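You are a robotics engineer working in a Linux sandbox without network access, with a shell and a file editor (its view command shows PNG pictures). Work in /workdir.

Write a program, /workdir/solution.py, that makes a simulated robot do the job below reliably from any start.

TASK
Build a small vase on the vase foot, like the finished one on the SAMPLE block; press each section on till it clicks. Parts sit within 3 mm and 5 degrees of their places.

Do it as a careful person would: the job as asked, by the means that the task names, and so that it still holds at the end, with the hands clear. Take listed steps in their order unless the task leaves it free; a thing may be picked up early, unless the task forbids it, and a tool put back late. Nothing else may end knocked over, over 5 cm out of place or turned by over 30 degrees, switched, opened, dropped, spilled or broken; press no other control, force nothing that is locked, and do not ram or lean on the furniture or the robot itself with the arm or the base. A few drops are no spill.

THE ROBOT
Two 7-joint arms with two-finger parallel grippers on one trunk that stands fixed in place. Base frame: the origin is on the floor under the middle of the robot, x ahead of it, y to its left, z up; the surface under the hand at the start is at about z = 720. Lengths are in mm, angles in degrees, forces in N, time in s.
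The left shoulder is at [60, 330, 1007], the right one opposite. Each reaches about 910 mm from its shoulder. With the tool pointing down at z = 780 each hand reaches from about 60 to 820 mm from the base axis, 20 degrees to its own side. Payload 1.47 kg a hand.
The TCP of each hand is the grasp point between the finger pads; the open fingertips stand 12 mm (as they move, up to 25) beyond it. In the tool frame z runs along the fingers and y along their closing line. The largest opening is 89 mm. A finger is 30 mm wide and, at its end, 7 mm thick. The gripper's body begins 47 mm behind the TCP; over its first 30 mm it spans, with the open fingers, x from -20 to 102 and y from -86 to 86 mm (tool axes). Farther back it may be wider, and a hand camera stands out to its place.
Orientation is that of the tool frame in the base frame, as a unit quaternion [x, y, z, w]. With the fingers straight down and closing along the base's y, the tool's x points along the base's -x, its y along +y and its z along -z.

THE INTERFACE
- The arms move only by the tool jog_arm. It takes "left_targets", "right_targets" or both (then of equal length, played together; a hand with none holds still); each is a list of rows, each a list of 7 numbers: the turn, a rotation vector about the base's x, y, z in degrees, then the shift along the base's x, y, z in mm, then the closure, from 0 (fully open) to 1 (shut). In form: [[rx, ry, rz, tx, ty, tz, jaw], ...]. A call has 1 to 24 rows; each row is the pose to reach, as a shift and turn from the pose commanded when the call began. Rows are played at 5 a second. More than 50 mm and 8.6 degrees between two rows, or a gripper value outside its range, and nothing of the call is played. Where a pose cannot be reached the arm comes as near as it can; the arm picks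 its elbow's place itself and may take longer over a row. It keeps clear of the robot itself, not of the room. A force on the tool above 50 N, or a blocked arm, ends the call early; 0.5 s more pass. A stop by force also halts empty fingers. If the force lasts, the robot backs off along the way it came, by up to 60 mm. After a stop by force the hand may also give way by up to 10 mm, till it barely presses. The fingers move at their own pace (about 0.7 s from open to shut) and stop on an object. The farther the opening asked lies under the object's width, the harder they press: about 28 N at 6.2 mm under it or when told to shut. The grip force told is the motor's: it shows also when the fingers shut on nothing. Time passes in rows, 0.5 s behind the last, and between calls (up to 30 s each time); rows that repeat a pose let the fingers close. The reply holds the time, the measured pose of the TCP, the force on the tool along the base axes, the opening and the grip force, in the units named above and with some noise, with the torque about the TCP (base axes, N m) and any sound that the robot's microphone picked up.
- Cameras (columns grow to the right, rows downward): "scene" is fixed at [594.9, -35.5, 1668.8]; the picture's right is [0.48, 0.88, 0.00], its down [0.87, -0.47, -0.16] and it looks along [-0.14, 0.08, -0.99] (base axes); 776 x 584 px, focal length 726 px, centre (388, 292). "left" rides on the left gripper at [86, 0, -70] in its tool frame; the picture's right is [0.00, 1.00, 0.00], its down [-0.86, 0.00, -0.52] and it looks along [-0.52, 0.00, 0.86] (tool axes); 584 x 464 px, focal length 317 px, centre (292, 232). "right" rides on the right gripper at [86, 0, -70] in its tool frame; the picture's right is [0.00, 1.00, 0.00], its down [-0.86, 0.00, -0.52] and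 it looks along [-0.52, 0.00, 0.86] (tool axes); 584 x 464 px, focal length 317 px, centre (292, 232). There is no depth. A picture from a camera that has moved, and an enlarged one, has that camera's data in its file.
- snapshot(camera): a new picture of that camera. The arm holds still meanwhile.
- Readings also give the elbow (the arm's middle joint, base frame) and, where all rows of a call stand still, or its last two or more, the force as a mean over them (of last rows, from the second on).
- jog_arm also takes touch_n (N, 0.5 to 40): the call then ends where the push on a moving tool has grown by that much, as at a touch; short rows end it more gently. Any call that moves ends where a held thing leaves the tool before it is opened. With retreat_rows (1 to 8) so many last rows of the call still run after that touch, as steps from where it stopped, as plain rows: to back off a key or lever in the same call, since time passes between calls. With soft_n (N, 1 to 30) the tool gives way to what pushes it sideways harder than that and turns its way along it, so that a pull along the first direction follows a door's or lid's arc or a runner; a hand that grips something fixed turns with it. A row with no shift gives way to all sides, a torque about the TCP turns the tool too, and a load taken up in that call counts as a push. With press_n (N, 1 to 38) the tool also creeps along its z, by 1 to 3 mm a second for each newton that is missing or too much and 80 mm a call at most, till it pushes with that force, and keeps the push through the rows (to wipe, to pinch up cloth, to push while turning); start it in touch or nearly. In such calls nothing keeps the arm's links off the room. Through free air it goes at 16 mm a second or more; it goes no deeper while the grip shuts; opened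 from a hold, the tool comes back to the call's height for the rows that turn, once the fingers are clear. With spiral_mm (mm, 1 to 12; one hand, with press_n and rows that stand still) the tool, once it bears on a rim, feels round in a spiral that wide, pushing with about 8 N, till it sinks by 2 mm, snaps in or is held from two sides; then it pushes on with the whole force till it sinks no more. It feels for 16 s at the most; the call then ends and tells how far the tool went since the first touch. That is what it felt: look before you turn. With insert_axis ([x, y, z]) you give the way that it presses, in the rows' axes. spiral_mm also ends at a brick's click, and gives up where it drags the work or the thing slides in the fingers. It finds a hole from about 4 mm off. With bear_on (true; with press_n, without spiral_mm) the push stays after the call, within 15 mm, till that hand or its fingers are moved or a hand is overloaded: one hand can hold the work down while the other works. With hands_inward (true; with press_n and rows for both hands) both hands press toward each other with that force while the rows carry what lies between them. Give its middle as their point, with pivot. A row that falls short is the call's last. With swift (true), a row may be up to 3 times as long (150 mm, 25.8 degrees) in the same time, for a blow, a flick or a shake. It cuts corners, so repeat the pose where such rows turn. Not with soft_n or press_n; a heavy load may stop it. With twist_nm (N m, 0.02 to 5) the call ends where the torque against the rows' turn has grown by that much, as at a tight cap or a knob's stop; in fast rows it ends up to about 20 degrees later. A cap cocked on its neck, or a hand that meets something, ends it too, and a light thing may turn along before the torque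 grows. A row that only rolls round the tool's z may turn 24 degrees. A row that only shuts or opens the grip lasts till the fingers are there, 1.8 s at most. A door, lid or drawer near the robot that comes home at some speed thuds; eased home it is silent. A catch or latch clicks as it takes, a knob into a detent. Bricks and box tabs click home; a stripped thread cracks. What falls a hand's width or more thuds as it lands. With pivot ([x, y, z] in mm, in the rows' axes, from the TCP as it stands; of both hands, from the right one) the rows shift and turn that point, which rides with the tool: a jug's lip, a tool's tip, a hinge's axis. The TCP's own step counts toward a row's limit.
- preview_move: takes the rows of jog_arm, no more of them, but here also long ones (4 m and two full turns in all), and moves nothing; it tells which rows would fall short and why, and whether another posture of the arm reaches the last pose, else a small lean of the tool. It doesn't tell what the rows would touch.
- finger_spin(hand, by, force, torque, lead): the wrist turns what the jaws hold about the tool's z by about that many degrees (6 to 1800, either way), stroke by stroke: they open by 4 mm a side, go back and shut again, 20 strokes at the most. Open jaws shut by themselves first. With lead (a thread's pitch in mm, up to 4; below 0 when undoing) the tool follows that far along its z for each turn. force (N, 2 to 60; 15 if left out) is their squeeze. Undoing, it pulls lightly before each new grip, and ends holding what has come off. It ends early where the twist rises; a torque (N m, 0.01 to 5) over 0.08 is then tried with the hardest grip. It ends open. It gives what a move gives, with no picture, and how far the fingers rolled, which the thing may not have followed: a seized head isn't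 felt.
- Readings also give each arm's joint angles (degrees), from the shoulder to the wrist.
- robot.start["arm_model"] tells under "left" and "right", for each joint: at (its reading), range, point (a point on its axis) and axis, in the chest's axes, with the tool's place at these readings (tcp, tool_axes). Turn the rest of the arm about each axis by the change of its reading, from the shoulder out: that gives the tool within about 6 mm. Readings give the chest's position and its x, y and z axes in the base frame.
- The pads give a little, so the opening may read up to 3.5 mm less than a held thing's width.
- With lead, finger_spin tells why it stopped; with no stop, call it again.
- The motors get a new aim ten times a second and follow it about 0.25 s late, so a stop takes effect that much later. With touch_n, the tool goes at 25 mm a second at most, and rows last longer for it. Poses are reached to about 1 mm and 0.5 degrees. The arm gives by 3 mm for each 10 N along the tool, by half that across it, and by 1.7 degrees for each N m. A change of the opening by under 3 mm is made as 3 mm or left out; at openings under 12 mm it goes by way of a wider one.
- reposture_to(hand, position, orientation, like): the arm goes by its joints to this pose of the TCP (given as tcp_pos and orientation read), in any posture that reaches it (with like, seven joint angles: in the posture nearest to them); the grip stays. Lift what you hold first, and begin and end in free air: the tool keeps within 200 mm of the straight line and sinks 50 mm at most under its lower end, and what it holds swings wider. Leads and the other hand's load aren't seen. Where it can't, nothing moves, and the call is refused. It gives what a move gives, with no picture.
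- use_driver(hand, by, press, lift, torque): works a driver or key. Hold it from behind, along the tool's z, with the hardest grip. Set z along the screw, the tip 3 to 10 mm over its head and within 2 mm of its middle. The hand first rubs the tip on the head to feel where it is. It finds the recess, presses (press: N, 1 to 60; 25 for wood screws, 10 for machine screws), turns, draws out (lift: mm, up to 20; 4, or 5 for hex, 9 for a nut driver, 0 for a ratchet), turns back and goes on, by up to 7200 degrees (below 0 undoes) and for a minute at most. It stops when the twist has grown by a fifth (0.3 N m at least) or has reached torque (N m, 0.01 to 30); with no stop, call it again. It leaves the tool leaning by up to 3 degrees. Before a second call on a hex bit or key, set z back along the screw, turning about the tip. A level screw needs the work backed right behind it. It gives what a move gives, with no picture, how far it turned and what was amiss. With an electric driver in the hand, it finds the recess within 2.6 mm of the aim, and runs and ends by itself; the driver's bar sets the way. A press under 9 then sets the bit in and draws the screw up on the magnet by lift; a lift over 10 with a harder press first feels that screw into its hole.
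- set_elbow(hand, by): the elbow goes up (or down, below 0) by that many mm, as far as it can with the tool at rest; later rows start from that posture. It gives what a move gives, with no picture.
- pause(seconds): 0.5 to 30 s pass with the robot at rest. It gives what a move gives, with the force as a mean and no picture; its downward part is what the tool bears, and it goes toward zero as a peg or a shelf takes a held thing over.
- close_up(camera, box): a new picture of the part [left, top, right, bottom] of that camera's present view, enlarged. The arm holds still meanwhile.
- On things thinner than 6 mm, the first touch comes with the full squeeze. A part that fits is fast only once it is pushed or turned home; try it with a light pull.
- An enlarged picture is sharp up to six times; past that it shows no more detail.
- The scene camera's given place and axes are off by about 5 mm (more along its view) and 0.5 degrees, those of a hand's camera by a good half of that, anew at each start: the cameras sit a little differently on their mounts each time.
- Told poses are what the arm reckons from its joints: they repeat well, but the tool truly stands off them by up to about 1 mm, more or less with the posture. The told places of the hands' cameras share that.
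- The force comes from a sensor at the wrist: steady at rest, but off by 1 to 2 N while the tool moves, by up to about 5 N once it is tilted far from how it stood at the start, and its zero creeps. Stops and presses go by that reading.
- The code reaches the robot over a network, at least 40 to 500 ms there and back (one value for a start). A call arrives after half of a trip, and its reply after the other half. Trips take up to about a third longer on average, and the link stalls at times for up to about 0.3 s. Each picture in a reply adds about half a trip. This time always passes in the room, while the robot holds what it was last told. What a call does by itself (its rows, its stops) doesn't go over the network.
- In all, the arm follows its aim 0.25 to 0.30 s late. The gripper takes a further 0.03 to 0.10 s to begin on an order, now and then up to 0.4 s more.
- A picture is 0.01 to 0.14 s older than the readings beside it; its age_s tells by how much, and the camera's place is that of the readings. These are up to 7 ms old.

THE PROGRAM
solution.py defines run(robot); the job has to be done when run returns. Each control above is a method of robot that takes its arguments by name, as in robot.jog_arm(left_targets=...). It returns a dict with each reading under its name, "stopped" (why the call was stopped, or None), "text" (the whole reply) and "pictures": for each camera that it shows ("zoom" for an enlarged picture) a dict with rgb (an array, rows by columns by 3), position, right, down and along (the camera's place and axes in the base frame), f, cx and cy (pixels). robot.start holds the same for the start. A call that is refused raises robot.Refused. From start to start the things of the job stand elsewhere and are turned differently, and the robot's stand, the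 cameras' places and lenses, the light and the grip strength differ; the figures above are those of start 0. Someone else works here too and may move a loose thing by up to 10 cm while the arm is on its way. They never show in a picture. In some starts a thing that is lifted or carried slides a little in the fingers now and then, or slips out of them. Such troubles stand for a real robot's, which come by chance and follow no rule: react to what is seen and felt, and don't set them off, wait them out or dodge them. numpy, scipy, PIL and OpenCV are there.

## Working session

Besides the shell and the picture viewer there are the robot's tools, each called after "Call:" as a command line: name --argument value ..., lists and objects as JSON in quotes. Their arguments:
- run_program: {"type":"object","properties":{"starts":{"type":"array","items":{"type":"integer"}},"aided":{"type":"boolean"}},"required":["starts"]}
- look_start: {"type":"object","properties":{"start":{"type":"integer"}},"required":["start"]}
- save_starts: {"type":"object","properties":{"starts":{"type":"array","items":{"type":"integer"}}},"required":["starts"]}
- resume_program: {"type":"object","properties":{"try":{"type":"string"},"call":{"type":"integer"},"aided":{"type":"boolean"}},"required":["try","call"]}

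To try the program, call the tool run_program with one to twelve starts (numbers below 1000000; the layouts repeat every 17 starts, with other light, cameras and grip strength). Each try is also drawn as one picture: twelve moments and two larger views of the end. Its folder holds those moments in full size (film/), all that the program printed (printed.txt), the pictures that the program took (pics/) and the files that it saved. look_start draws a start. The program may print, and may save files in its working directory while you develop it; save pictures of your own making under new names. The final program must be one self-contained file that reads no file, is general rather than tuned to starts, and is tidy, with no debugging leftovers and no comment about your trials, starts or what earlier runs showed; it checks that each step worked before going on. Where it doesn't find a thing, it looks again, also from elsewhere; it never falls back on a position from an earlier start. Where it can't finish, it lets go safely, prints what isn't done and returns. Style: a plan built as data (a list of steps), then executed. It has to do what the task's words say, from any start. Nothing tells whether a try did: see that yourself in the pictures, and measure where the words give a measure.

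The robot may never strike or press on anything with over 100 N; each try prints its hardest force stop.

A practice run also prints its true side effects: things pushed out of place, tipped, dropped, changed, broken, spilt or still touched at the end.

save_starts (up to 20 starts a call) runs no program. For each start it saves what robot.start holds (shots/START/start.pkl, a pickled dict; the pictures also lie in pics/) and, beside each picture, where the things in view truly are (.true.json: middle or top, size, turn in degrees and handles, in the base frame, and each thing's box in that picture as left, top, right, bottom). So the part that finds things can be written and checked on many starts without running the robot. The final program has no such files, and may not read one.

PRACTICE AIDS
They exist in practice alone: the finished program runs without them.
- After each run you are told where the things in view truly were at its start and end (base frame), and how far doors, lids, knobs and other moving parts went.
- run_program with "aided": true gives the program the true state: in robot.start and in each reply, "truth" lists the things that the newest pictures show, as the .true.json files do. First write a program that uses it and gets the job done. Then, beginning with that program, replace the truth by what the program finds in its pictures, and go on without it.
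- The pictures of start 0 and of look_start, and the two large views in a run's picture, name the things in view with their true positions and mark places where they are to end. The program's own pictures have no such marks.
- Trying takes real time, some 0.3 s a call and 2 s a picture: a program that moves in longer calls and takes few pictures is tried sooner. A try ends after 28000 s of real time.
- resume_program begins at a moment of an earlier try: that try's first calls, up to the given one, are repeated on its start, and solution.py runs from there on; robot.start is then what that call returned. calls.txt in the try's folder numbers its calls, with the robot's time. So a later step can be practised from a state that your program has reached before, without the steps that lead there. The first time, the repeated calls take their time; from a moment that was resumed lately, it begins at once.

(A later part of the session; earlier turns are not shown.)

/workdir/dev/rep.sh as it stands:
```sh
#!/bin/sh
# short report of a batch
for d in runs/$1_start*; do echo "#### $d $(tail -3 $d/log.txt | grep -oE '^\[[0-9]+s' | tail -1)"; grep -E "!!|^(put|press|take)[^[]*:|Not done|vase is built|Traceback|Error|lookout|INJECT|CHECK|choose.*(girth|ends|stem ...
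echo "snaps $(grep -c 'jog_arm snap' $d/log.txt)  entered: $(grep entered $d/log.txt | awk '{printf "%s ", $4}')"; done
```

Call:
run_program --starts '[59,60,61,62,63,64,65,66,67,68,69,70]' --aided true

```text
start 59: the program ran to its end; ended at 714 s after 417 calls; force stops 0; side effects: none; picture: runs/025_start59/film.png
truly, at the start (base frame, mm): vase foot middle [550.0, 45.0, 737.0], turned -157.0 degrees; lower belly cup middle [396.0, -6.0, 736.0], turned 92.0 degrees; belly ring middle [642.0, 155.0, 736.0], turned -24.0 degrees; shoulder ring middle [393.0, -171.0, 736.0], turned 90.0 degrees; neck cone middle [469.0, 86.0, 740.0], turned -91.0 degrees; neck collar middle [550.0, -154.0, 733.0], turned -135.0 degrees; neck bead middle [589.0, -40.0, 733.0], turned -29.0 degrees; throat tube middle [411.0, -82.0, 730.0], turned 105.0 degrees; fluted mouth middle [521.0, 167.0, 734.0], turned -123.0 degrees; small sample vase middle [714.0, -49.0, 857.0], turned -135.0 degrees; hammer middle [693.0, -240.0, 736.0], turned -127.0 degrees; sample block middle [714.0, -49.0, 734.0], turned -135.0 degrees
truly, at the end (base frame, mm): vase foot middle [552.0, 44.0, 737.0], turned -157.0 degrees; lower belly cup middle [552.0, 44.0, 762.0], turned 106.0 degrees; belly ring middle [552.0, 44.0, 785.0], turned -37.0 degrees; shoulder ring middle [552.0, 44.0, 809.0], turned 107.0 degrees; neck cone middle [552.0, 44.0, 837.0], turned -60.0 degrees; neck collar middle [552.0, 44.0, 863.0], turned -129.0 degrees; neck bead middle [552.0, 44.0, 880.0], turned 104.0 degrees; throat tube middle [552.0, 44.0, 901.0], turned -135.0 degrees; fluted mouth middle [552.0, 44.0, 922.0], turned -135.0 degrees
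put on the shoulder ring: the left hand stopped short: INJECTED slip
put on the neck collar: the right hand stopped short: INJECTED slip
put on the neck bead: the left hand stopped short: INJECTED slip
put on the neck bead: the neck bead is not where it seemed to be
The vase is built; every section clicked.

start 60: the program ran to its end; ended at 1865 s after 610 calls; force stops 0; side effects: bud collar on the floor; picture: runs/025_start60/film.png
truly, at the start (base frame, mm): vase foot middle [560.0, -169.0, 737.0], turned 64.0 degrees; lower belly cup middle [635.0, -223.0, 736.0], turned -128.0 degrees; belly ring middle [667.0, 65.0, 736.0], turned 99.0 degrees; shoulder ring middle [433.0, -227.0, 736.0], turned -126.0 degrees; neck cone middle [811.0, 123.0, 740.0], turned -115.0 degrees; neck collar middle [562.0, -35.0, 733.0], turned -37.0 degrees; neck bead middle [716.0, -25.0, 733.0], turned -144.0 degrees; throat tube middle [719.0, -97.0, 730.0], turned -10.0 degrees; fluted mouth middle [765.0, 201.0, 734.0], turned 27.0 degrees; hammer middle [764.0, -311.0, 736.0], turned -127.0 degrees; small sample vase middle [785.0, -120.0, 857.0], turned -135.0 degrees; sample block middle [785.0, -120.0, 734.0], turned -135.0 degrees
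truly, at the end (base frame, mm): vase foot middle [561.0, -170.0, 737.0], turned 63.0 degrees; lower belly cup middle [561.0, -170.0, 762.0], turned -151.0 degrees; belly ring middle [561.0, -170.0, 785.0], turned 77.0 degrees; shoulder ring middle [561.0, -170.0, 809.0], turned -117.0 degrees; neck cone middle [561.0, -170.0, 837.0], turned -98.0 degrees; neck collar middle [241.0, -320.0, 10.0], turned -116.0 degrees; neck bead middle [716.0, -25.0, 733.0], turned -144.0 degrees; throat tube middle [719.0, -97.0, 730.0], turned -10.0 degrees; fluted mouth middle [765.0, 201.0, 734.0], turned 27.0 degrees
put on the lower belly cup: the lower belly cup is not where it seemed to be
put on the lower belly cup: the lower belly cup is not where it seemed to be
put on the lower belly cup: the lower belly cup is not where it seemed to be
put on the lower belly cup: the left hand stopped short: INJECTED slip
put on the lower belly cup: the shoulder ring is not where it seemed to be
put on the neck collar: the left hand stopped short: INJECTED slip
put on the neck collar: the neck collar is not where it seemed to be
put on the neck collar: the neck collar is not where it seemed to be
put on the neck collar: the neck collar is not where it seemed to be
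put on the neck collar: the neck collar is nowhere to be seen
put on the neck collar: the neck collar is nowhere to be seen
put on the neck collar: the neck collar is nowhere to be seen
put on the neck collar: the neck collar is nowhere to be seen
Not done: put on the neck collar; press home the neck collar; put on the neck bead; press home the neck bead; put on the throat tube; press home the throat tube; put on the fluted mouth; press home the fluted mouth

start 61: the program ran to its end; ended at 668 s after 389 calls; force stops 0; side effects: none; picture: runs/025_start61/film.png
truly, at the start (base frame, mm): vase foot middle [528.0, -54.0, 737.0], turned -5.0 degrees; lower belly cup middle [344.0, -84.0, 736.0], turned -12.0 degrees; belly ring middle [782.0, 123.0, 736.0], turned -133.0 degrees; shoulder ring middle [651.0, 13.0, 736.0], turned -109.0 degrees; neck cone middle [697.0, 157.0, 740.0], turned -43.0 degrees; neck collar middle [463.0, -240.0, 733.0], turned -81.0 degrees; neck bead middle [495.0, 35.0, 733.0], turned -89.0 degrees; throat tube middle [459.0, -106.0, 730.0], turned 91.0 degrees; fluted mouth middle [580.0, 163.0, 734.0], turned -9.0 degrees; small sample vase middle [714.0, -49.0, 857.0], turned -135.0 degrees; hammer middle [693.0, -240.0, 736.0], turned -127.0 degrees; sample block middle [714.0, -49.0, 734.0], turned -135.0 degrees; marker pen middle [792.0, -325.0, 729.0], turned -120.0 degrees; ring punch middle [936.0, -144.0, 790.0], turned -135.0 degrees; spanner middle [863.0, -14.0, 725.0], turned -130.0 degrees
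truly, at the end (base frame, mm): vase foot middle [529.0, -54.0, 737.0], turned -4.0 degrees; lower belly cup middle [529.0, -54.0, 762.0], turned 5.0 degrees; belly ring middle [529.0, -54.0, 785.0], turned -112.0 degrees; shoulder ring middle [529.0, -54.0, 809.0], turned -150.0 degrees; neck cone middle [529.0, -54.0, 837.0], turned -67.0 degrees; neck collar middle [529.0, -54.0, 863.0], turned -66.0 degrees; neck bead middle [529.0, -54.0, 880.0], turned -129.0 degrees; throat tube middle [529.0, -54.0, 901.0], turned 109.0 degrees; fluted mouth middle [529.0, -54.0, 922.0], turned -28.0 degrees
put on the throat tube: the left hand stopped short: INJECTED slip
The vase is built; every section clicked.

start 62: the program ran to its end; ended at 763 s after 422 calls; force stops 0; side effects: none; picture: runs/025_start62/film.png
truly, at the start (base frame, mm): vase foot middle [463.0, -189.0, 737.0], turned -151.0 degrees; lower belly cup middle [407.0, -91.0, 736.0], turned -12.0 degrees; belly ring middle [634.0, -68.0, 736.0], turned 39.0 degrees; shoulder ring middle [599.0, -165.0, 736.0], turned -171.0 degrees; neck cone middle [712.0, 34.0, 740.0], turned -32.0 degrees; neck collar middle [487.0, -71.0, 733.0], turned -78.0 degrees; neck bead middle [527.0, -31.0, 733.0], turned 95.0 degrees; throat tube middle [503.0, -299.0, 730.0], turned -98.0 degrees; fluted mouth middle [630.0, 108.0, 734.0], turned 123.0 degrees; small sample vase middle [714.0, -120.0, 857.0], turned -135.0 degrees; hammer middle [693.0, -311.0, 736.0], turned -127.0 degrees
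truly, at the end (base frame, mm): vase foot middle [465.0, -190.0, 737.0], turned -150.0 degrees; lower belly cup middle [465.0, -190.0, 761.0], turned -11.0 degrees; belly ring middle [465.0, -191.0, 785.0], turned 67.0 degrees; shoulder ring middle [465.0, -191.0, 809.0], turned 118.0 degrees; neck cone middle [465.0, -191.0, 837.0], turned -53.0 degrees; neck collar middle [465.0, -191.0, 862.0], turned -161.0 degrees; neck bead middle [465.0, -191.0, 880.0], turned 81.0 degrees; throat tube middle [503.0, -299.0, 730.0], turned -98.0 degrees; fluted mouth middle [630.0, 108.0, 734.0], turned 123.0 degrees
put on the neck cone: the left hand stopped short: INJECTED slip
put on the throat tube: the vase is not where it seemed to be
put on the throat tube: the vase is not where it seemed to be
put on the throat tube: the vase is not where it seemed to be
put on the throat tube: the vase is not where it seemed to be
put on the throat tube: the vase is not where it seemed to be
put on the throat tube: the vase is not where it seemed to be
put on the throat tube: the vase is not where it seemed to be
put on the throat tube: the vase is not where it seemed to be
Not done: put on the throat tube; press home the throat tube; put on the fluted mouth; press home the fluted mouth

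start 63: the program ran to its end; ended at 685 s after 412 calls; force stops 0; side effects: none; picture: runs/025_start63/film.png
truly, at the start (base frame, mm): vase foot middle [377.0, 345.0, 737.0], turned -4.0 degrees; lower belly cup middle [282.0, 124.0, 736.0], turned 158.0 degrees; belly ring middle [391.0, 449.0, 736.0], turned -22.0 degrees; shoulder ring middle [414.0, 134.0, 736.0], turned -160.0 degrees; neck cone middle [291.0, 345.0, 740.0], turned -26.0 degrees; neck collar middle [362.0, 220.0, 733.0], turned -48.0 degrees; neck bead middle [362.0, 599.0, 733.0], turned -8.0 degrees; throat tube middle [427.0, 238.0, 730.0], turned -82.0 degrees; fluted mouth middle [295.0, 465.0, 734.0], turned -21.0 degrees; small sample vase middle [540.0, 370.0, 857.0], turned -90.0 degrees; sample block middle [540.0, 370.0, 734.0], turned -90.0 degrees; hammer middle [660.0, 220.0, 736.0], turned -82.0 degrees; spanner middle [620.0, 500.0, 725.0], turned -85.0 degrees
truly, at the end (base frame, mm): vase foot middle [378.0, 346.0, 737.0], turned -3.0 degrees; lower belly cup middle [378.0, 346.0, 762.0], turned -140.0 degrees; belly ring middle [378.0, 346.0, 785.0], turned -39.0 degrees; shoulder ring middle [378.0, 346.0, 809.0], turned 169.0 degrees; neck cone middle [378.0, 346.0, 837.0], turned -132.0 degrees; neck collar middle [378.0, 346.0, 863.0], turned -103.0 degrees; neck bead middle [378.0, 346.0, 880.0], turned -45.0 degrees; throat tube middle [378.0, 346.0, 901.0], turned 14.0 degrees; fluted mouth middle [378.0, 346.0, 922.0], turned -48.0 degrees
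put on the shoulder ring: the left hand stopped short: INJECTED slip
put on the throat tube: the right hand stopped short: INJECTED slip
The vase is built; every section clicked.

start 64: the program ran to its end; ended at 975 s after 540 calls; force stops 0; side effects: none; picture: runs/025_start64/film.png
truly, at the start (base frame, mm): vase foot middle [591.0, -148.0, 737.0], turned 120.0 degrees; lower belly cup middle [511.0, -209.0, 736.0], turned -37.0 degrees; belly ring middle [722.0, 108.0, 736.0], turned -9.0 degrees; shoulder ring middle [327.0, -197.0, 736.0], turned -108.0 degrees; neck cone middle [520.0, 61.0, 740.0], turned 169.0 degrees; neck collar middle [452.0, -12.0, 733.0], turned 2.0 degrees; neck bead middle [523.0, -60.0, 733.0], turned -55.0 degrees; throat tube middle [411.0, -91.0, 730.0], turned 134.0 degrees; fluted mouth middle [596.0, 159.0, 734.0], turned -151.0 degrees; small sample vase middle [679.0, -85.0, 857.0], turned -135.0 degrees; hammer middle [658.0, -276.0, 736.0], turned -127.0 degrees; sample block middle [679.0, -85.0, 734.0], turned -135.0 degrees
truly, at the end (base frame, mm): vase foot middle [592.0, -147.0, 737.0], turned 121.0 degrees; lower belly cup middle [592.0, -147.0, 762.0], turned -56.0 degrees; belly ring middle [592.0, -147.0, 785.0], turned 30.0 degrees; shoulder ring middle [592.0, -147.0, 809.0], turned -86.0 degrees; neck cone middle [592.0, -147.0, 837.0], turned 117.0 degrees; neck collar middle [592.0, -147.0, 863.0], turned -50.0 degrees; neck bead middle [592.0, -147.0, 880.0], turned -127.0 degrees; throat tube middle [592.0, -147.0, 901.0], turned -175.0 degrees; fluted mouth middle [592.0, -147.0, 922.0], turned -28.0 degrees
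put on the belly ring: the left hand stopped short: out of reach
put on the belly ring: the left hand stopped short: INJECTED slip
put on the shoulder ring: the left hand stopped short: stopped in row 10 (left hand): the held thing left the tool; the commanded pose is now the measured one
put on the shoulder ring: the right hand stopped short: INJECTED slip
put on the throat tube: the left hand stopped short: INJECTED slip
put on the fluted mouth: the right hand stopped short: stopped in row 14 (right hand): the held thing left the tool; the commanded pose is now the measured one
put on the fluted mouth: the vase is not where it seemed to be
put on the fluted mouth: the left hand stopped short: stopped in row 16 (left hand): the held thing left the tool; the commanded pose is now the measured one
put on the fluted mouth: the right hand stopped short: stopped in row 5 (right hand): the held thing left the tool; the commanded pose is now the measured one
The vase is built; every section clicked.

start 65: the program ran to its end; ended at 1249 s after 550 calls; force stops 0; side effects: bud mouth on the floor; picture: runs/025_start65/film.png
truly, at the start (base frame, mm): vase foot middle [608.0, 76.0, 737.0], turned 40.0 degrees; lower belly cup middle [483.0, 63.0, 736.0], turned -162.0 degrees; belly ring middle [736.0, 88.0, 736.0], turned -179.0 degrees; shoulder ring middle [550.0, -80.0, 736.0], turned 127.0 degrees; neck cone middle [563.0, 16.0, 740.0], turned 50.0 degrees; neck collar middle [420.0, -33.0, 733.0], turned 114.0 degrees; neck bead middle [617.0, 246.0, 733.0], turned 82.0 degrees; throat tube middle [414.0, -156.0, 730.0], turned -148.0 degrees; fluted mouth middle [671.0, 173.0, 734.0], turned 82.0 degrees; small sample vase middle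 [714.0, -49.0, 857.0], turned -135.0 degrees; hammer middle [693.0, -240.0, 736.0], turned -127.0 degrees; sample block middle [714.0, -49.0, 734.0], turned -135.0 degrees
truly, at the end (base frame, mm): vase foot middle [610.0, 75.0, 737.0], turned 40.0 degrees; lower belly cup middle [610.0, 75.0, 762.0], turned -157.0 degrees; belly ring middle [610.0, 75.0, 785.0], turned 145.0 degrees; shoulder ring middle [610.0, 75.0, 809.0], turned 141.0 degrees; neck cone middle [610.0, 75.0, 837.0], turned 27.0 degrees; neck collar middle [610.0, 75.0, 863.0], turned 36.0 degrees; neck bead middle [610.0, 75.0, 880.0], turned 66.0 degrees; throat tube middle [610.0, 75.0, 901.0], turned 126.0 degrees
put on the neck cone: the left hand stopped short: INJECTED slip
put on the fluted mouth: the left hand stopped short: INJECTED slip
put on the fluted mouth: the fingers did not close on the fluted mouth
put on the fluted mouth: the fluted mouth is not where it seemed to be
put on the fluted mouth: the fluted mouth is not where it seemed to be
put on the fluted mouth: the fluted mouth is not where it seemed to be
put on the fluted mouth: the fluted mouth is not where it seemed to be
put on the fluted mouth: the fluted mouth is not where it seemed to be
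put on the fluted mouth: the fluted mouth is not where it seemed to be
Not done: put on the fluted mouth; press home the fluted mouth

start 66: the program ran to its end; ended at 1548 s after 593 calls; force stops 0; side effects: bud mouth on the floor; picture: runs/025_start66/film.png
truly, at the start (base frame, mm): vase foot middle [585.0, -121.0, 737.0], turned -72.0 degrees; lower belly cup middle [384.0, -123.0, 736.0], turned 110.0 degrees; belly ring middle [820.0, 42.0, 736.0], turned -89.0 degrees; shoulder ring middle [544.0, -275.0, 736.0], turned -20.0 degrees; neck cone middle [650.0, 18.0, 740.0], turned -127.0 degrees; neck collar middle [481.0, -154.0, 733.0], turned -139.0 degrees; neck bead middle [687.0, 167.0, 733.0], turned -72.0 degrees; throat tube middle [564.0, -45.0, 730.0], turned 94.0 degrees; fluted mouth middle [540.0, 59.0, 734.0], turned -54.0 degrees; hammer middle [728.0, -276.0, 736.0], turned -127.0 degrees; small sample vase middle [750.0, -85.0, 857.0], turned -135.0 degrees; sample block middle [750.0, -85.0, 734.0], turned -135.0 degrees
truly, at the end (base frame, mm): vase foot middle [587.0, -121.0, 737.0], turned -70.0 degrees; lower belly cup middle [587.0, -121.0, 762.0], turned 99.0 degrees; belly ring middle [587.0, -121.0, 785.0], turned -45.0 degrees; shoulder ring middle [587.0, -121.0, 809.0], turned -3.0 degrees; neck cone middle [587.0, -121.0, 837.0], turned -96.0 degrees; neck collar middle [587.0, -121.0, 863.0], turned 176.0 degrees; neck bead middle [587.0, -121.0, 880.0], turned -88.0 degrees; throat tube middle [587.0, -121.0, 901.0], turned 107.0 degrees; fluted mouth middle [124.0, -999.0, 16.0], turned 90.0 degrees
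put on the neck cone: the right hand stopped short: INJECTED slip
put on the neck bead: the neck bead is not where it seemed to be
put on the throat tube: the right hand stopped short: INJECTED slip
put on the fluted mouth: the right hand stopped short: INJECTED slip
put on the fluted mouth: the fluted mouth is not where it seemed to be
put on the fluted mouth: the fluted mouth is not where it seemed to be
put on the fluted mouth: the fluted mouth is not where it seemed to be
put on the fluted mouth: the fluted mouth is not where it seemed to be
put on the fluted mouth: the fluted mouth is not where it seemed to be
put on the fluted mouth: the fluted mouth is not where it seemed to be
put on the fluted mouth: the fluted mouth will not lie so that a hand can set it on the vase
Not done: put on the fluted mouth; press home the fluted mouth

start 67: the program ran to its end; ended at 1753 s after 585 calls; force stops 0; side effects: none; picture: runs/025_start67/film.png
truly, at the start (base frame, mm): vase foot middle [688.0, -162.0, 737.0], turned 80.0 degrees; lower belly cup middle [598.0, -8.0, 736.0], turned 16.0 degrees; belly ring middle [629.0, 140.0, 736.0], turned -88.0 degrees; shoulder ring middle [564.0, -98.0, 736.0], turned 65.0 degrees; neck cone middle [515.0, -20.0, 740.0], turned -85.0 degrees; neck collar middle [451.0, -134.0, 733.0], turned -166.0 degrees; neck bead middle [476.0, 91.0, 733.0], turned 156.0 degrees; throat tube middle [541.0, 65.0, 730.0], turned -107.0 degrees; fluted mouth middle [398.0, -30.0, 734.0], turned 36.0 degrees; small sample vase middle [690.0, 20.0, 857.0], turned -90.0 degrees; sample block middle [690.0, 20.0, 734.0], turned -90.0 degrees; hammer middle [810.0, -130.0, 736.0], turned -82.0 degrees
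truly, at the end (base frame, mm): vase foot middle [688.0, -162.0, 737.0], turned 80.0 degrees; lower belly cup middle [565.0, 10.0, 743.0], turned 27.0 degrees; belly ring middle [629.0, 140.0, 736.0], turned -88.0 degrees; shoulder ring middle [564.0, -98.0, 736.0], turned 65.0 degrees; neck cone middle [515.0, -20.0, 740.0], turned -85.0 degrees; neck collar middle [451.0, -134.0, 733.0], turned -166.0 degrees; neck bead middle [476.0, 91.0, 733.0], turned 156.0 degrees; throat tube middle [541.0, 65.0, 730.0], turned -107.0 degrees; fluted mouth middle [398.0, -30.0, 734.0], turned 36.0 degrees
put on the lower belly cup: the right hand stopped short: stopped in row 5 (right hand): the held thing left the tool; the commanded pose is now the measured one
put on the lower belly cup: the right hand stopped short: stopped in row 5 (right hand): the held thing left the tool; the commanded pose is now the measured one
put on the lower belly cup: the left hand stopped short: INJECTED slip
put on the lower belly cup: the lower belly cup will not lie so that a hand can set it on the vase
put on the lower belly cup: the lower belly cup will not lie so that a hand can set it on the vase
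put on the lower belly cup: the lower belly cup will not lie so that a hand can set it on the vase
put on the lower belly cup: the lower belly cup will not lie so that a hand can set it on the vase
put on the lower belly cup: the lower belly cup will not lie so that a hand can set it on the vase
Not done: put on the lower belly cup; press home the lower belly cup; put on the belly ring; press home the belly ring; put on the shoulder ring; press home the shoulder ring; put on the neck cone; press home the neck cone; put on the neck collar; press home the neck collar; put on the neck bead; press home the neck bead; put on the throat tube; press home the throat tube; put on the fluted mouth; press home the fluted mouth

start 68: the program ran to its end; ended at 844 s after 419 calls; force stops 0; side effects: none; picture: runs/025_start68/film.png
truly, at the start (base frame, mm): vase foot middle [553.0, -65.0, 737.0], turned -129.0 degrees; lower belly cup middle [339.0, -127.0, 736.0], turned 4.0 degrees; belly ring middle [644.0, 28.0, 736.0], turned -171.0 degrees; shoulder ring middle [443.0, -190.0, 736.0], turned -16.0 degrees; neck cone middle [759.0, 55.0, 740.0], turned 25.0 degrees; neck collar middle [546.0, -196.0, 733.0], turned -120.0 degrees; neck bead middle [567.0, 176.0, 733.0], turned -70.0 degrees; throat tube middle [532.0, 6.0, 730.0], turned 103.0 degrees; fluted mouth middle [531.0, 85.0, 734.0], turned 49.0 degrees; small sample vase middle [679.0, -85.0, 857.0], turned -135.0 degrees; hammer middle [658.0, -276.0, 736.0], turned -127.0 degrees; sample block middle [679.0, -85.0, 734.0], turned -135.0 degrees
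truly, at the end (base frame, mm): vase foot middle [554.0, -64.0, 737.0], turned -128.0 degrees; lower belly cup middle [554.0, -64.0, 762.0], turned 10.0 degrees; belly ring middle [554.0, -64.0, 785.0], turned 175.0 degrees; shoulder ring middle [554.0, -64.0, 809.0], turned -12.0 degrees; neck cone middle [554.0, -64.0, 837.0], turned -23.0 degrees; neck collar middle [554.0, -64.0, 863.0], turned -113.0 degrees; neck bead middle [554.0, -64.0, 880.0], turned 177.0 degrees; throat tube middle [554.0, -64.0, 901.0], turned 103.0 degrees; fluted mouth middle [554.0, -64.0, 922.0], turned 38.0 degrees
put on the belly ring: the left hand stopped short: INJECTED slip
put on the neck bead: the left hand stopped short: INJECTED slip
The vase is built; every section clicked.

start 69: the program ran to its end; ended at 1148 s after 356 calls; force stops 0; side effects: bud collar on the floor; picture: runs/025_start69/film.png
truly, at the start (base frame, mm): vase foot middle [412.0, 36.0, 737.0], turned -112.0 degrees; lower belly cup middle [290.0, 116.0, 736.0], turned -180.0 degrees; belly ring middle [366.0, 360.0, 736.0], turned 153.0 degrees; shoulder ring middle [297.0, 193.0, 736.0], turned -99.0 degrees; neck cone middle [252.0, 425.0, 740.0], turned -164.0 degrees; neck collar middle [449.0, 238.0, 733.0], turned -135.0 degrees; neck bead middle [367.0, 490.0, 733.0], turned -58.0 degrees; throat tube middle [243.0, 44.0, 730.0], turned -143.0 degrees; fluted mouth middle [439.0, 563.0, 734.0], turned -18.0 degrees; hammer middle [610.0, 170.0, 736.0], turned -82.0 degrees; small sample vase middle [490.0, 320.0, 857.0], turned -90.0 degrees; sample block middle [490.0, 320.0, 734.0], turned -90.0 degrees; marker pen middle [740.0, 180.0, 729.0], turned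 -75.0 degrees; spanner middle [570.0, 450.0, 725.0], turned -85.0 degrees; dot punch middle [714.0, 530.0, 789.0], turned -90.0 degrees
truly, at the end (base frame, mm): vase foot middle [413.0, 36.0, 737.0], turned -112.0 degrees; lower belly cup middle [413.0, 36.0, 762.0], turned 164.0 degrees; belly ring middle [413.0, 36.0, 785.0], turned 72.0 degrees; shoulder ring middle [413.0, 36.0, 809.0], turned -118.0 degrees; neck cone middle [413.0, 36.0, 837.0], turned -50.0 degrees; neck collar middle [469.0, -657.0, 10.0], turned -170.0 degrees; neck bead middle [367.0, 490.0, 733.0], turned -58.0 degrees; throat tube middle [243.0, 44.0, 730.0], turned -143.0 degrees; fluted mouth middle [439.0, 563.0, 734.0], turned -18.0 degrees
put on the neck collar: the right hand stopped short: INJECTED slip
put on the neck collar: the neck collar is not where it seemed to be
put on the neck collar: the neck collar is not where it seemed to be
put on the neck collar: the neck collar is not where it seemed to be
put on the neck collar: no hand can get a grip on the neck collar
put on the neck collar: the neck collar is not where it seemed to be
put on the neck collar: the neck collar is not where it seemed to be
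put on the neck collar: no hand can get a grip on the neck collar
Not done: put on the neck collar; press home the neck collar; put on the neck bead; press home the neck bead; put on the throat tube; press home the throat tube; put on the fluted mouth; press home the fluted mouth

start 70: the program ran to its end; ended at 885 s after 441 calls; force stops 0; side effects: none; picture: runs/025_start70/film.png
truly, at the start (base frame, mm): vase foot middle [485.0, -61.0, 737.0], turned 30.0 degrees; lower belly cup middle [583.0, -160.0, 736.0], turned 98.0 degrees; belly ring middle [613.0, 96.0, 736.0], turned -83.0 degrees; shoulder ring middle [440.0, -169.0, 736.0], turned 152.0 degrees; neck cone middle [667.0, -53.0, 740.0], turned -171.0 degrees; neck collar middle [570.0, -280.0, 733.0], turned -34.0 degrees; neck bead middle [732.0, 97.0, 733.0], turned -103.0 degrees; throat tube middle [577.0, -24.0, 730.0], turned 88.0 degrees; fluted mouth middle [699.0, 44.0, 734.0], turned -132.0 degrees; small sample vase middle [750.0, -85.0, 857.0], turned -135.0 degrees; sample block middle [750.0, -85.0, 734.0], turned -135.0 degrees; hammer middle [728.0, -276.0, 736.0], turned -127.0 degrees
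truly, at the end (base frame, mm): vase foot middle [486.0, -61.0, 737.0], turned 30.0 degrees; lower belly cup middle [486.0, -61.0, 762.0], turned 112.0 degrees; belly ring middle [486.0, -61.0, 785.0], turned -28.0 degrees; shoulder ring middle [486.0, -61.0, 809.0], turned 163.0 degrees; neck cone middle [486.0, -61.0, 837.0], turned 167.0 degrees; neck collar middle [486.0, -61.0, 863.0], turned 13.0 degrees; neck bead middle [486.0, -61.0, 880.0], turned 103.0 degrees; throat tube middle [486.0, -61.0, 901.0], turned -147.0 degrees; fluted mouth middle [486.0, -61.0, 922.0], turned 94.0 degrees
put on the lower belly cup: the lower belly cup is not where it seemed to be
put on the neck collar: the right hand stopped short: stopped in row 8 (right hand): the held thing left the tool; the commanded pose is now the measured one
put on the neck bead: the left hand stopped short: INJECTED slip
put on the fluted mouth: the left hand stopped short: stopped in row 5 (left hand): the held thing left the tool; the commanded pose is now the measured one
The vase is built; every section clicked.
```

```bash
cd /workdir && ls && ls src dev v && wc -l src/*.py && dev/rep.sh 025 150 | head -150
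```

```text
data
dev
pics
runs
shots
solution.py
src
start0
v
dev:
base.py
cal0.pkl
cal0_0.pkl
cal0_1.pkl
col.py
drops.py
e1.py
e2.py
e3.py
e4.py
e5.py
e6.py
e7.py
geo.py
geo2.py
geo3.py
geo4.py
kin.py
lay.py
lib.py
log.py
m.py
mc.py
mc1.py
mc2.py
mc3.py
mc4.py
mk.sh
rep.sh
show3.py
t1.py
t2.py
t3.py
t4.py
t5.py
t6.py
t7.py
x1.py
x2.py
x3.py
x4.py
x5.py
x6.py
x7.py
x8.py
x9.py

src:
10_head.py
20_shapes.py
25_motion.py
30_vision.py
35_survey.py
50_arm.py
60_grips.py
70_skills.py

v:
a.png
a.txt
b.png
b.txt
c1.py
cal.py
cal2.py
cal3.py
f1.py
f2.py
f3.py
r.py
s5.png
scenes0.png
scenes1.png
scenes2.png
src_0750
src_1000
st.py
st2.py
st3.py
    65 src/10_head.py
   223 src/20_shapes.py
   238 src/25_motion.py
   301 src/30_vision.py
   296 src/35_survey.py
   152 src/50_arm.py
   286 src/60_grips.py
   505 src/70_skills.py
  2066 total
#### runs/025_start59 [708s
[184s c122] INJECT shoulder ring [ 458.05 -109.54 775.57]
[195s c135] CHECK shoulder ring true [445.0, -142.0, 736.0] 0 seen (([ 446., -143., 736.]), 0)
[363s c235] INJECT neck collar [521.27 -55.56 794.82]
[373s c245] CHECK neck collar true [530.0, -92.0, 733.0] 0 seen (([531., -92., 733.]), 0)
 !! c285 jog_arm thud None
[449s c286] INJECT neck bead [469.03 51.56 849.44]
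[459s c295] CHECK neck bead true [477.0, 43.0, 733.0] 71 seen (([477., 43., 733.]), 72)
[459s c295] choose inf None 8.06 ('right', 'girth', ([471.71, 43.31, 749.28, 180.43, -12. ]), None, None)
[520s c316] CHECK neck bead true [537.0, -111.0, 733.0] 71 seen (([ 537., -111., 733.]), 72)
put on the neck bead: the neck bead is not where it seemed to be
[545s c324] CHECK neck bead true [572.0, -152.0, 733.0] 71 seen (([ 573., -152., 733.]), 72)
The vase is built; every section clicked.
snaps 8  entered: 6.91 5.93 6.28 6.75 5.79 4.66 7.66 5.97 
#### runs/025_start60 [1831s
put on the lower belly cup: the lower belly cup is not where it seemed to be
[39s c31] CHECK lower belly cup true [635.0, -223.0, 736.0] 0 seen (([ 650., -217., 736.]), 0)
put on the lower belly cup: the lower belly cup is not where it seemed to be
[79s c48] CHECK lower belly cup true [635.0, -223.0, 736.0] 0 seen (([ 650., -217., 736.]), 0)
put on the lower belly cup: the lower belly cup is not where it seemed to be
[118s c65] CHECK lower belly cup true [635.0, -223.0, 736.0] 0 seen (([ 650., -217., 736.]), 0)
[192s c98] CHECK lower belly cup true [635.0, -223.0, 736.0] 0 seen (([ 633., -222., 736.]), 0)
[238s c109] INJECT lower belly cup [ 618.77 -163.09 779.49]
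[254s c125] CHECK lower belly cup true [632.0, -239.0, 743.0] 68 seen (([ 632., -238., 743.]), 68)
put on the lower belly cup: the shoulder ring is not where it seemed to be
[294s c141] CHECK lower belly cup true [632.0, -239.0, 743.0] 68 seen (([ 632., -238., 743.]), 68)
[294s c141] choose 20.72 ('right', ([ 625.96, -263.6 , 763.44, -102.54, 0. ])) 18.09 ('left', 'girth', ([ 628.87, -241.09, 751.41, -72.54, 36. ]), Non
[375s c168] CHECK lower belly cup true [639.0, -37.0, 742.0] 69 seen (([638., -38., 743.]), 68)
[527s c239] CHECK shoulder ring true [433.0, -227.0, 736.0] 0 seen (([ 434., -227., 736.]), 0)
 !! c322 jog_arm thud None
[683s c322] INJECT neck collar [ 522.78 -115.73 865.43]
[698s c333] CHECK neck collar true [241.0, -320.0, 10.0] 97 seen (([ 733., -103., 754.]), 88)
[698s c333] choose inf None 29.55 ('right', 'girth', ([ 732.95, -110.16, 770.69, -14.97, 56. ]), None, None)
[769s c358] CHECK neck collar true [241.0, -320.0, 10.0] 97 seen (([ 733., -103., 754.]), 88)
[809s c361] lookout right [ 621.91 -67.98 1080. 25. 25. ]
[816s c364] lookout right [ 478.4 -293.39 1080. 5. 25. ]
put on the neck collar: the neck collar is not where it seemed to be
[856s c377] CHECK neck collar true [241.0, -320.0, 10.0] 97 seen None
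[896s c380] lookout right [ 621.91 -67.98 1080. 25. 25. ]
[903s c383] lookout right [ 478.4 -293.39 1080. 5. 25. ]
put on the neck collar: the neck collar is not where it seemed to be
[948s c397] CHECK neck collar true [241.0, -320.0, 10.0] 97 seen None
[1003s c403] lookout right [ 621.91 -67.98 1080. 25. 25. ]
[1006s c405] lookout right [ 478.4 -293.39 1080. 5. 25. ]
put on the neck collar: the neck collar is not where it seemed to be
[1046s c418] CHECK neck collar true [241.0, -320.0, 10.0] 97 seen None
[1104s c425] lookout right [ 621.91 -67.98 1080. 25. 25. ]
[1106s c427] lookout right [ 478.4 -293.39 1080. 5. 25. ]
[1140s c432] lookout right [ 356.98 -33.02 1080. 45. 25. ]
[1158s c437] lookout left [ 621.91 67.98 1080. -25. 25. ]
[1162s c439] lookout left [ 356.98 33.02 1080. -45. 25. ]
[1172s c442] lookout right [ 670.58 -437.66 1080. -10. 25. ]
[1198s c446] lookout right [ 404.04 -570.9 1080. -35. 25. ]
[1206s c449] lookout left [ 478.4 293.39 1080. -5. 25. ]
[1208s c451] lookout left [ 670.58 437.66 1080. 10. 25. ]
[1212s c453] lookout left [ 404.04 570.9 1080. 35. 25. ]
put on the neck collar: the neck collar is nowhere to be seen
[1247s c468] CHECK neck collar true [241.0, -320.0, 10.0] 97 seen None
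[1305s c474] lookout right [ 621.91 -67.98 1080. 25. 25. ]
[1308s c476] lookout right [ 478.4 -293.39 1080. 5. 25. ]
[1342s c481] lookout right [ 356.98 -33.02 1080. 45. 25. ]
[1364s c486] lookout left [ 621.91 67.98 1080. -25. 25. ]
[1367s c488] lookout left [ 356.98 33.02 1080. -45. 25. ]
[1376s c491] lookout right [ 670.58 -437.66 1080. -10. 25. ]
[1410s c496] lookout right [ 404.04 -570.9 1080. -35. 25. ]
[1418s c499] lookout left [ 478.4 293.39 1080. -5. 25. ]
[1421s c501] lookout left [ 670.58 437.66 1080. 10. 25. ]
[1424s c503] lookout left [ 404.04 570.9 1080. 35. 25. ]
put on the neck collar: the neck collar is nowhere to be seen
[1459s c515] CHECK neck collar true [241.0, -320.0, 10.0] 97 seen (([ 733., -104., 754.]), 88)
[1517s c527] CHECK neck collar true [241.0, -320.0, 10.0] 97 seen (([ 733., -104., 754.]), 88)
[1550s c530] lookout right [ 621.91 -67.98 1080. 25. 25. ]
[1553s c532] lookout right [ 478.4 -293.39 1080. 5. 25. ]
[1584s c537] lookout right [ 356.98 -33.02 1080. 45. 25. ]
[1602s c542] lookout left [ 621.91 67.98 1080. -25. 25. ]
[1606s c544] lookout left [ 356.98 33.02 1080. -45. 25. ]
[1616s c547] lookout right [ 670.58 -437.66 1080. -10. 25. ]
[1640s c551] lookout right [ 404.04 -570.9 1080. -35. 25. ]
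[1648s c554] lookout left [ 478.4 293.39 1080. -5. 25. ]
[1650s c556] lookout left [ 670.58 437.66 1080. 10. 25. ]
[1653s c558] lookout left [ 404.04 570.9 1080. 35. 25. ]
put on the neck collar: the neck collar is nowhere to be seen
[1688s c573] CHECK neck collar true [241.0, -320.0, 10.0] 97 seen None
[1726s c576] lookout right [ 621.91 -67.98 1080. 25. 25. ]
[1731s c579] lookout right [ 478.4 -293.39 1080. 5. 25. ]
[1763s c584] lookout right [ 356.98 -33.02 1080. 45. 25. ]
[1777s c588] lookout left [ 621.91 67.98 1080. -25. 25. ]
[1780s c590] lookout left [ 356.98 33.02 1080. -45. 25. ]
[1792s c594] lookout right [ 670.58 -437.66 1080. -10. 25. ]
[1816s c598] lookout right [ 404.04 -570.9 1080. -35. 25. ]
[1825s c601] lookout left [ 478.4 293.39 1080. -5. 25. ]
[1828s c603] lookout left [ 670.58 437.66 1080. 10. 25. ]
[1831s c605] lookout left [ 404.04 570.9 1080. 35. 25. ]
put on the neck collar: the neck collar is nowhere to be seen
Not done: put on the neck collar; press home the neck collar; put on the neck bead; press home the neck bead; put on the throat tube; press home the t
snaps 4  entered: 6.96 6.14 6.04 5.15 
#### runs/025_start61 [662s
[449s c281] choose inf None 3.95 ('left', 'ends', ([ 459.77, -103.71, 748.14, -101.86, -12. ]), None, None)
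[540s c314] INJECT throat tube [409.73 -83.5 784.59]
[552s c325] CHECK throat tube true [411.0, -123.0, 735.0] 0 seen (([ 411., -123., 735.]), 0)
The vase is built; every section clicked.
snaps 8  entered: 8.01 5.94 5.71 6.37 6.22 5.79 6.51 0.73 7.63 
#### runs/025_start62 [758s
[277s c175] INJECT neck cone [579.11 -57.88 780.94]
[288s c190] CHECK neck cone true [641.0, 5.0, 740.0] 0 seen (([642., 7., 740.]), 0)
 !! c248 jog_arm snap, pop None
put on the throat tube: the vase is not where it seemed to be
put on the throat tube: the vase is not where it seemed to be
put on the throat tube: the vase is not where it seemed to be
put on the throat tube: the vase is not where it seemed to be
put on the throat tube: the vase is not where it seemed to be
put on the throat tube: the vase is not where it seemed to be
put on the throat tube: the vase is not where it seemed to be
put on the throat tube: the vase is not where it seemed to be
Not done: put on the throat tube; press home the throat tube; put on the fluted mouth; press home the fluted mouth
snaps 6  entered: 7.34 7.1 6.5 6.47 6.74 7.16 
#### runs/025_start63 [682s
[231s c157] INJECT shoulder ring [334.25 308.91 826.12]
[240s c170] CHECK shoulder ring true [343.0, 271.0, 736.0] 0 seen (([343., 272., 736.]), 0)
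 !! c314 jog_arm thud None
[498s c315] INJECT throat tube [362.98 235.93 903.21]
[516s c326] CHECK throat tube true [306.0, 257.0, 735.0] 180 seen (([306., 257., 735.]), 180)
[516s c326] choose inf None 14.35 ('left', 'girth', ([302.68, 246.24, 749.17, 73.47, 56. ]), None, None)
[569s c349] CHECK throat tube true [358.0, 186.0, 730.0] 86 seen (([357., 187., 730.]), 86)
The vase is built; every section clicked.
snaps 8  entered: 6.66 6.39 6.21 6.62 4.82 6.84 6.67 6.68 
#### runs/025_start64 [970s
put on the belly ring: the left hand stopped short: out of reach
[226s c147] INJECT belly ring [686.26 73.19 776.83]
[236s c161] CHECK belly ring true [703.0, 65.0, 736.0] 0 seen (([703., 66., 736.]), 0)
put on the shoulder ring: the left hand stopped short: stopped in row 10 (left hand): the held thing left the tool
[350s c222] CHECK shoulder ring true [429.0, -165.0, 736.0] 0 seen (([ 429., -164., 736.]), 0)
[386s c231] INJECT shoulder ring [ 429.39 -164.4 759.8 ]
[396s c244] CHECK shoulder ring true [429.0, -165.0, 736.0] 0 seen (([ 428., -164., 736.]), 0)
[634s c381] INJECT throat tube [418.15 -71.63 796.7 ]
[648s c392] CHECK throat tube true [438.0, -34.0, 735.0] 180 seen (([437., -32., 735.]), 180)
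[648s c392] choose inf None 13.04 ('right', 'girth', ([428.12, -25.71, 749.17, -36.73, 56. ]), None, None)
[707s c415] CHECK throat tube true [479.0, 9.0, 730.0] 87 seen (([478., 10., 730.]), 86)
put on the fluted mouth: the right hand stopped short: stopped in row 14 (right hand): the held thing left the tool
[803s c463] CHECK fluted mouth true [533.0, -142.0, 734.0] 0 seen (([ 533., -141., 734.]), 0)
put on the fluted mouth: the vase is not where it seemed to be
put on the fluted mouth: the left hand stopped short: stopped in row 16 (left hand): the held thing left the tool
[859s c486] CHECK fluted mouth true [503.0, -64.0, 736.0] 63 seen (([502., -63., 736.]), 62)
put on the fluted mouth: the right hand stopped short: stopped in row 5 (right hand): the held thing left the tool
[906s c505] CHECK fluted mouth true [518.0, -62.0, 734.0] 0 seen (([517., -61., 734.]), 0)
The vase is built; every section clicked.
snaps 8  entered: 6.7 7.07 6.53 6.48 5.99 6.75 6.68 7.07 
#### runs/025_start65 [1242s
[260s c160] INJECT neck cone [539.45 60.65 777.98]
[272s c172] CHECK neck cone true [544.0, 59.0, 740.0] 0 seen (([545., 58., 740.]), 0)
```

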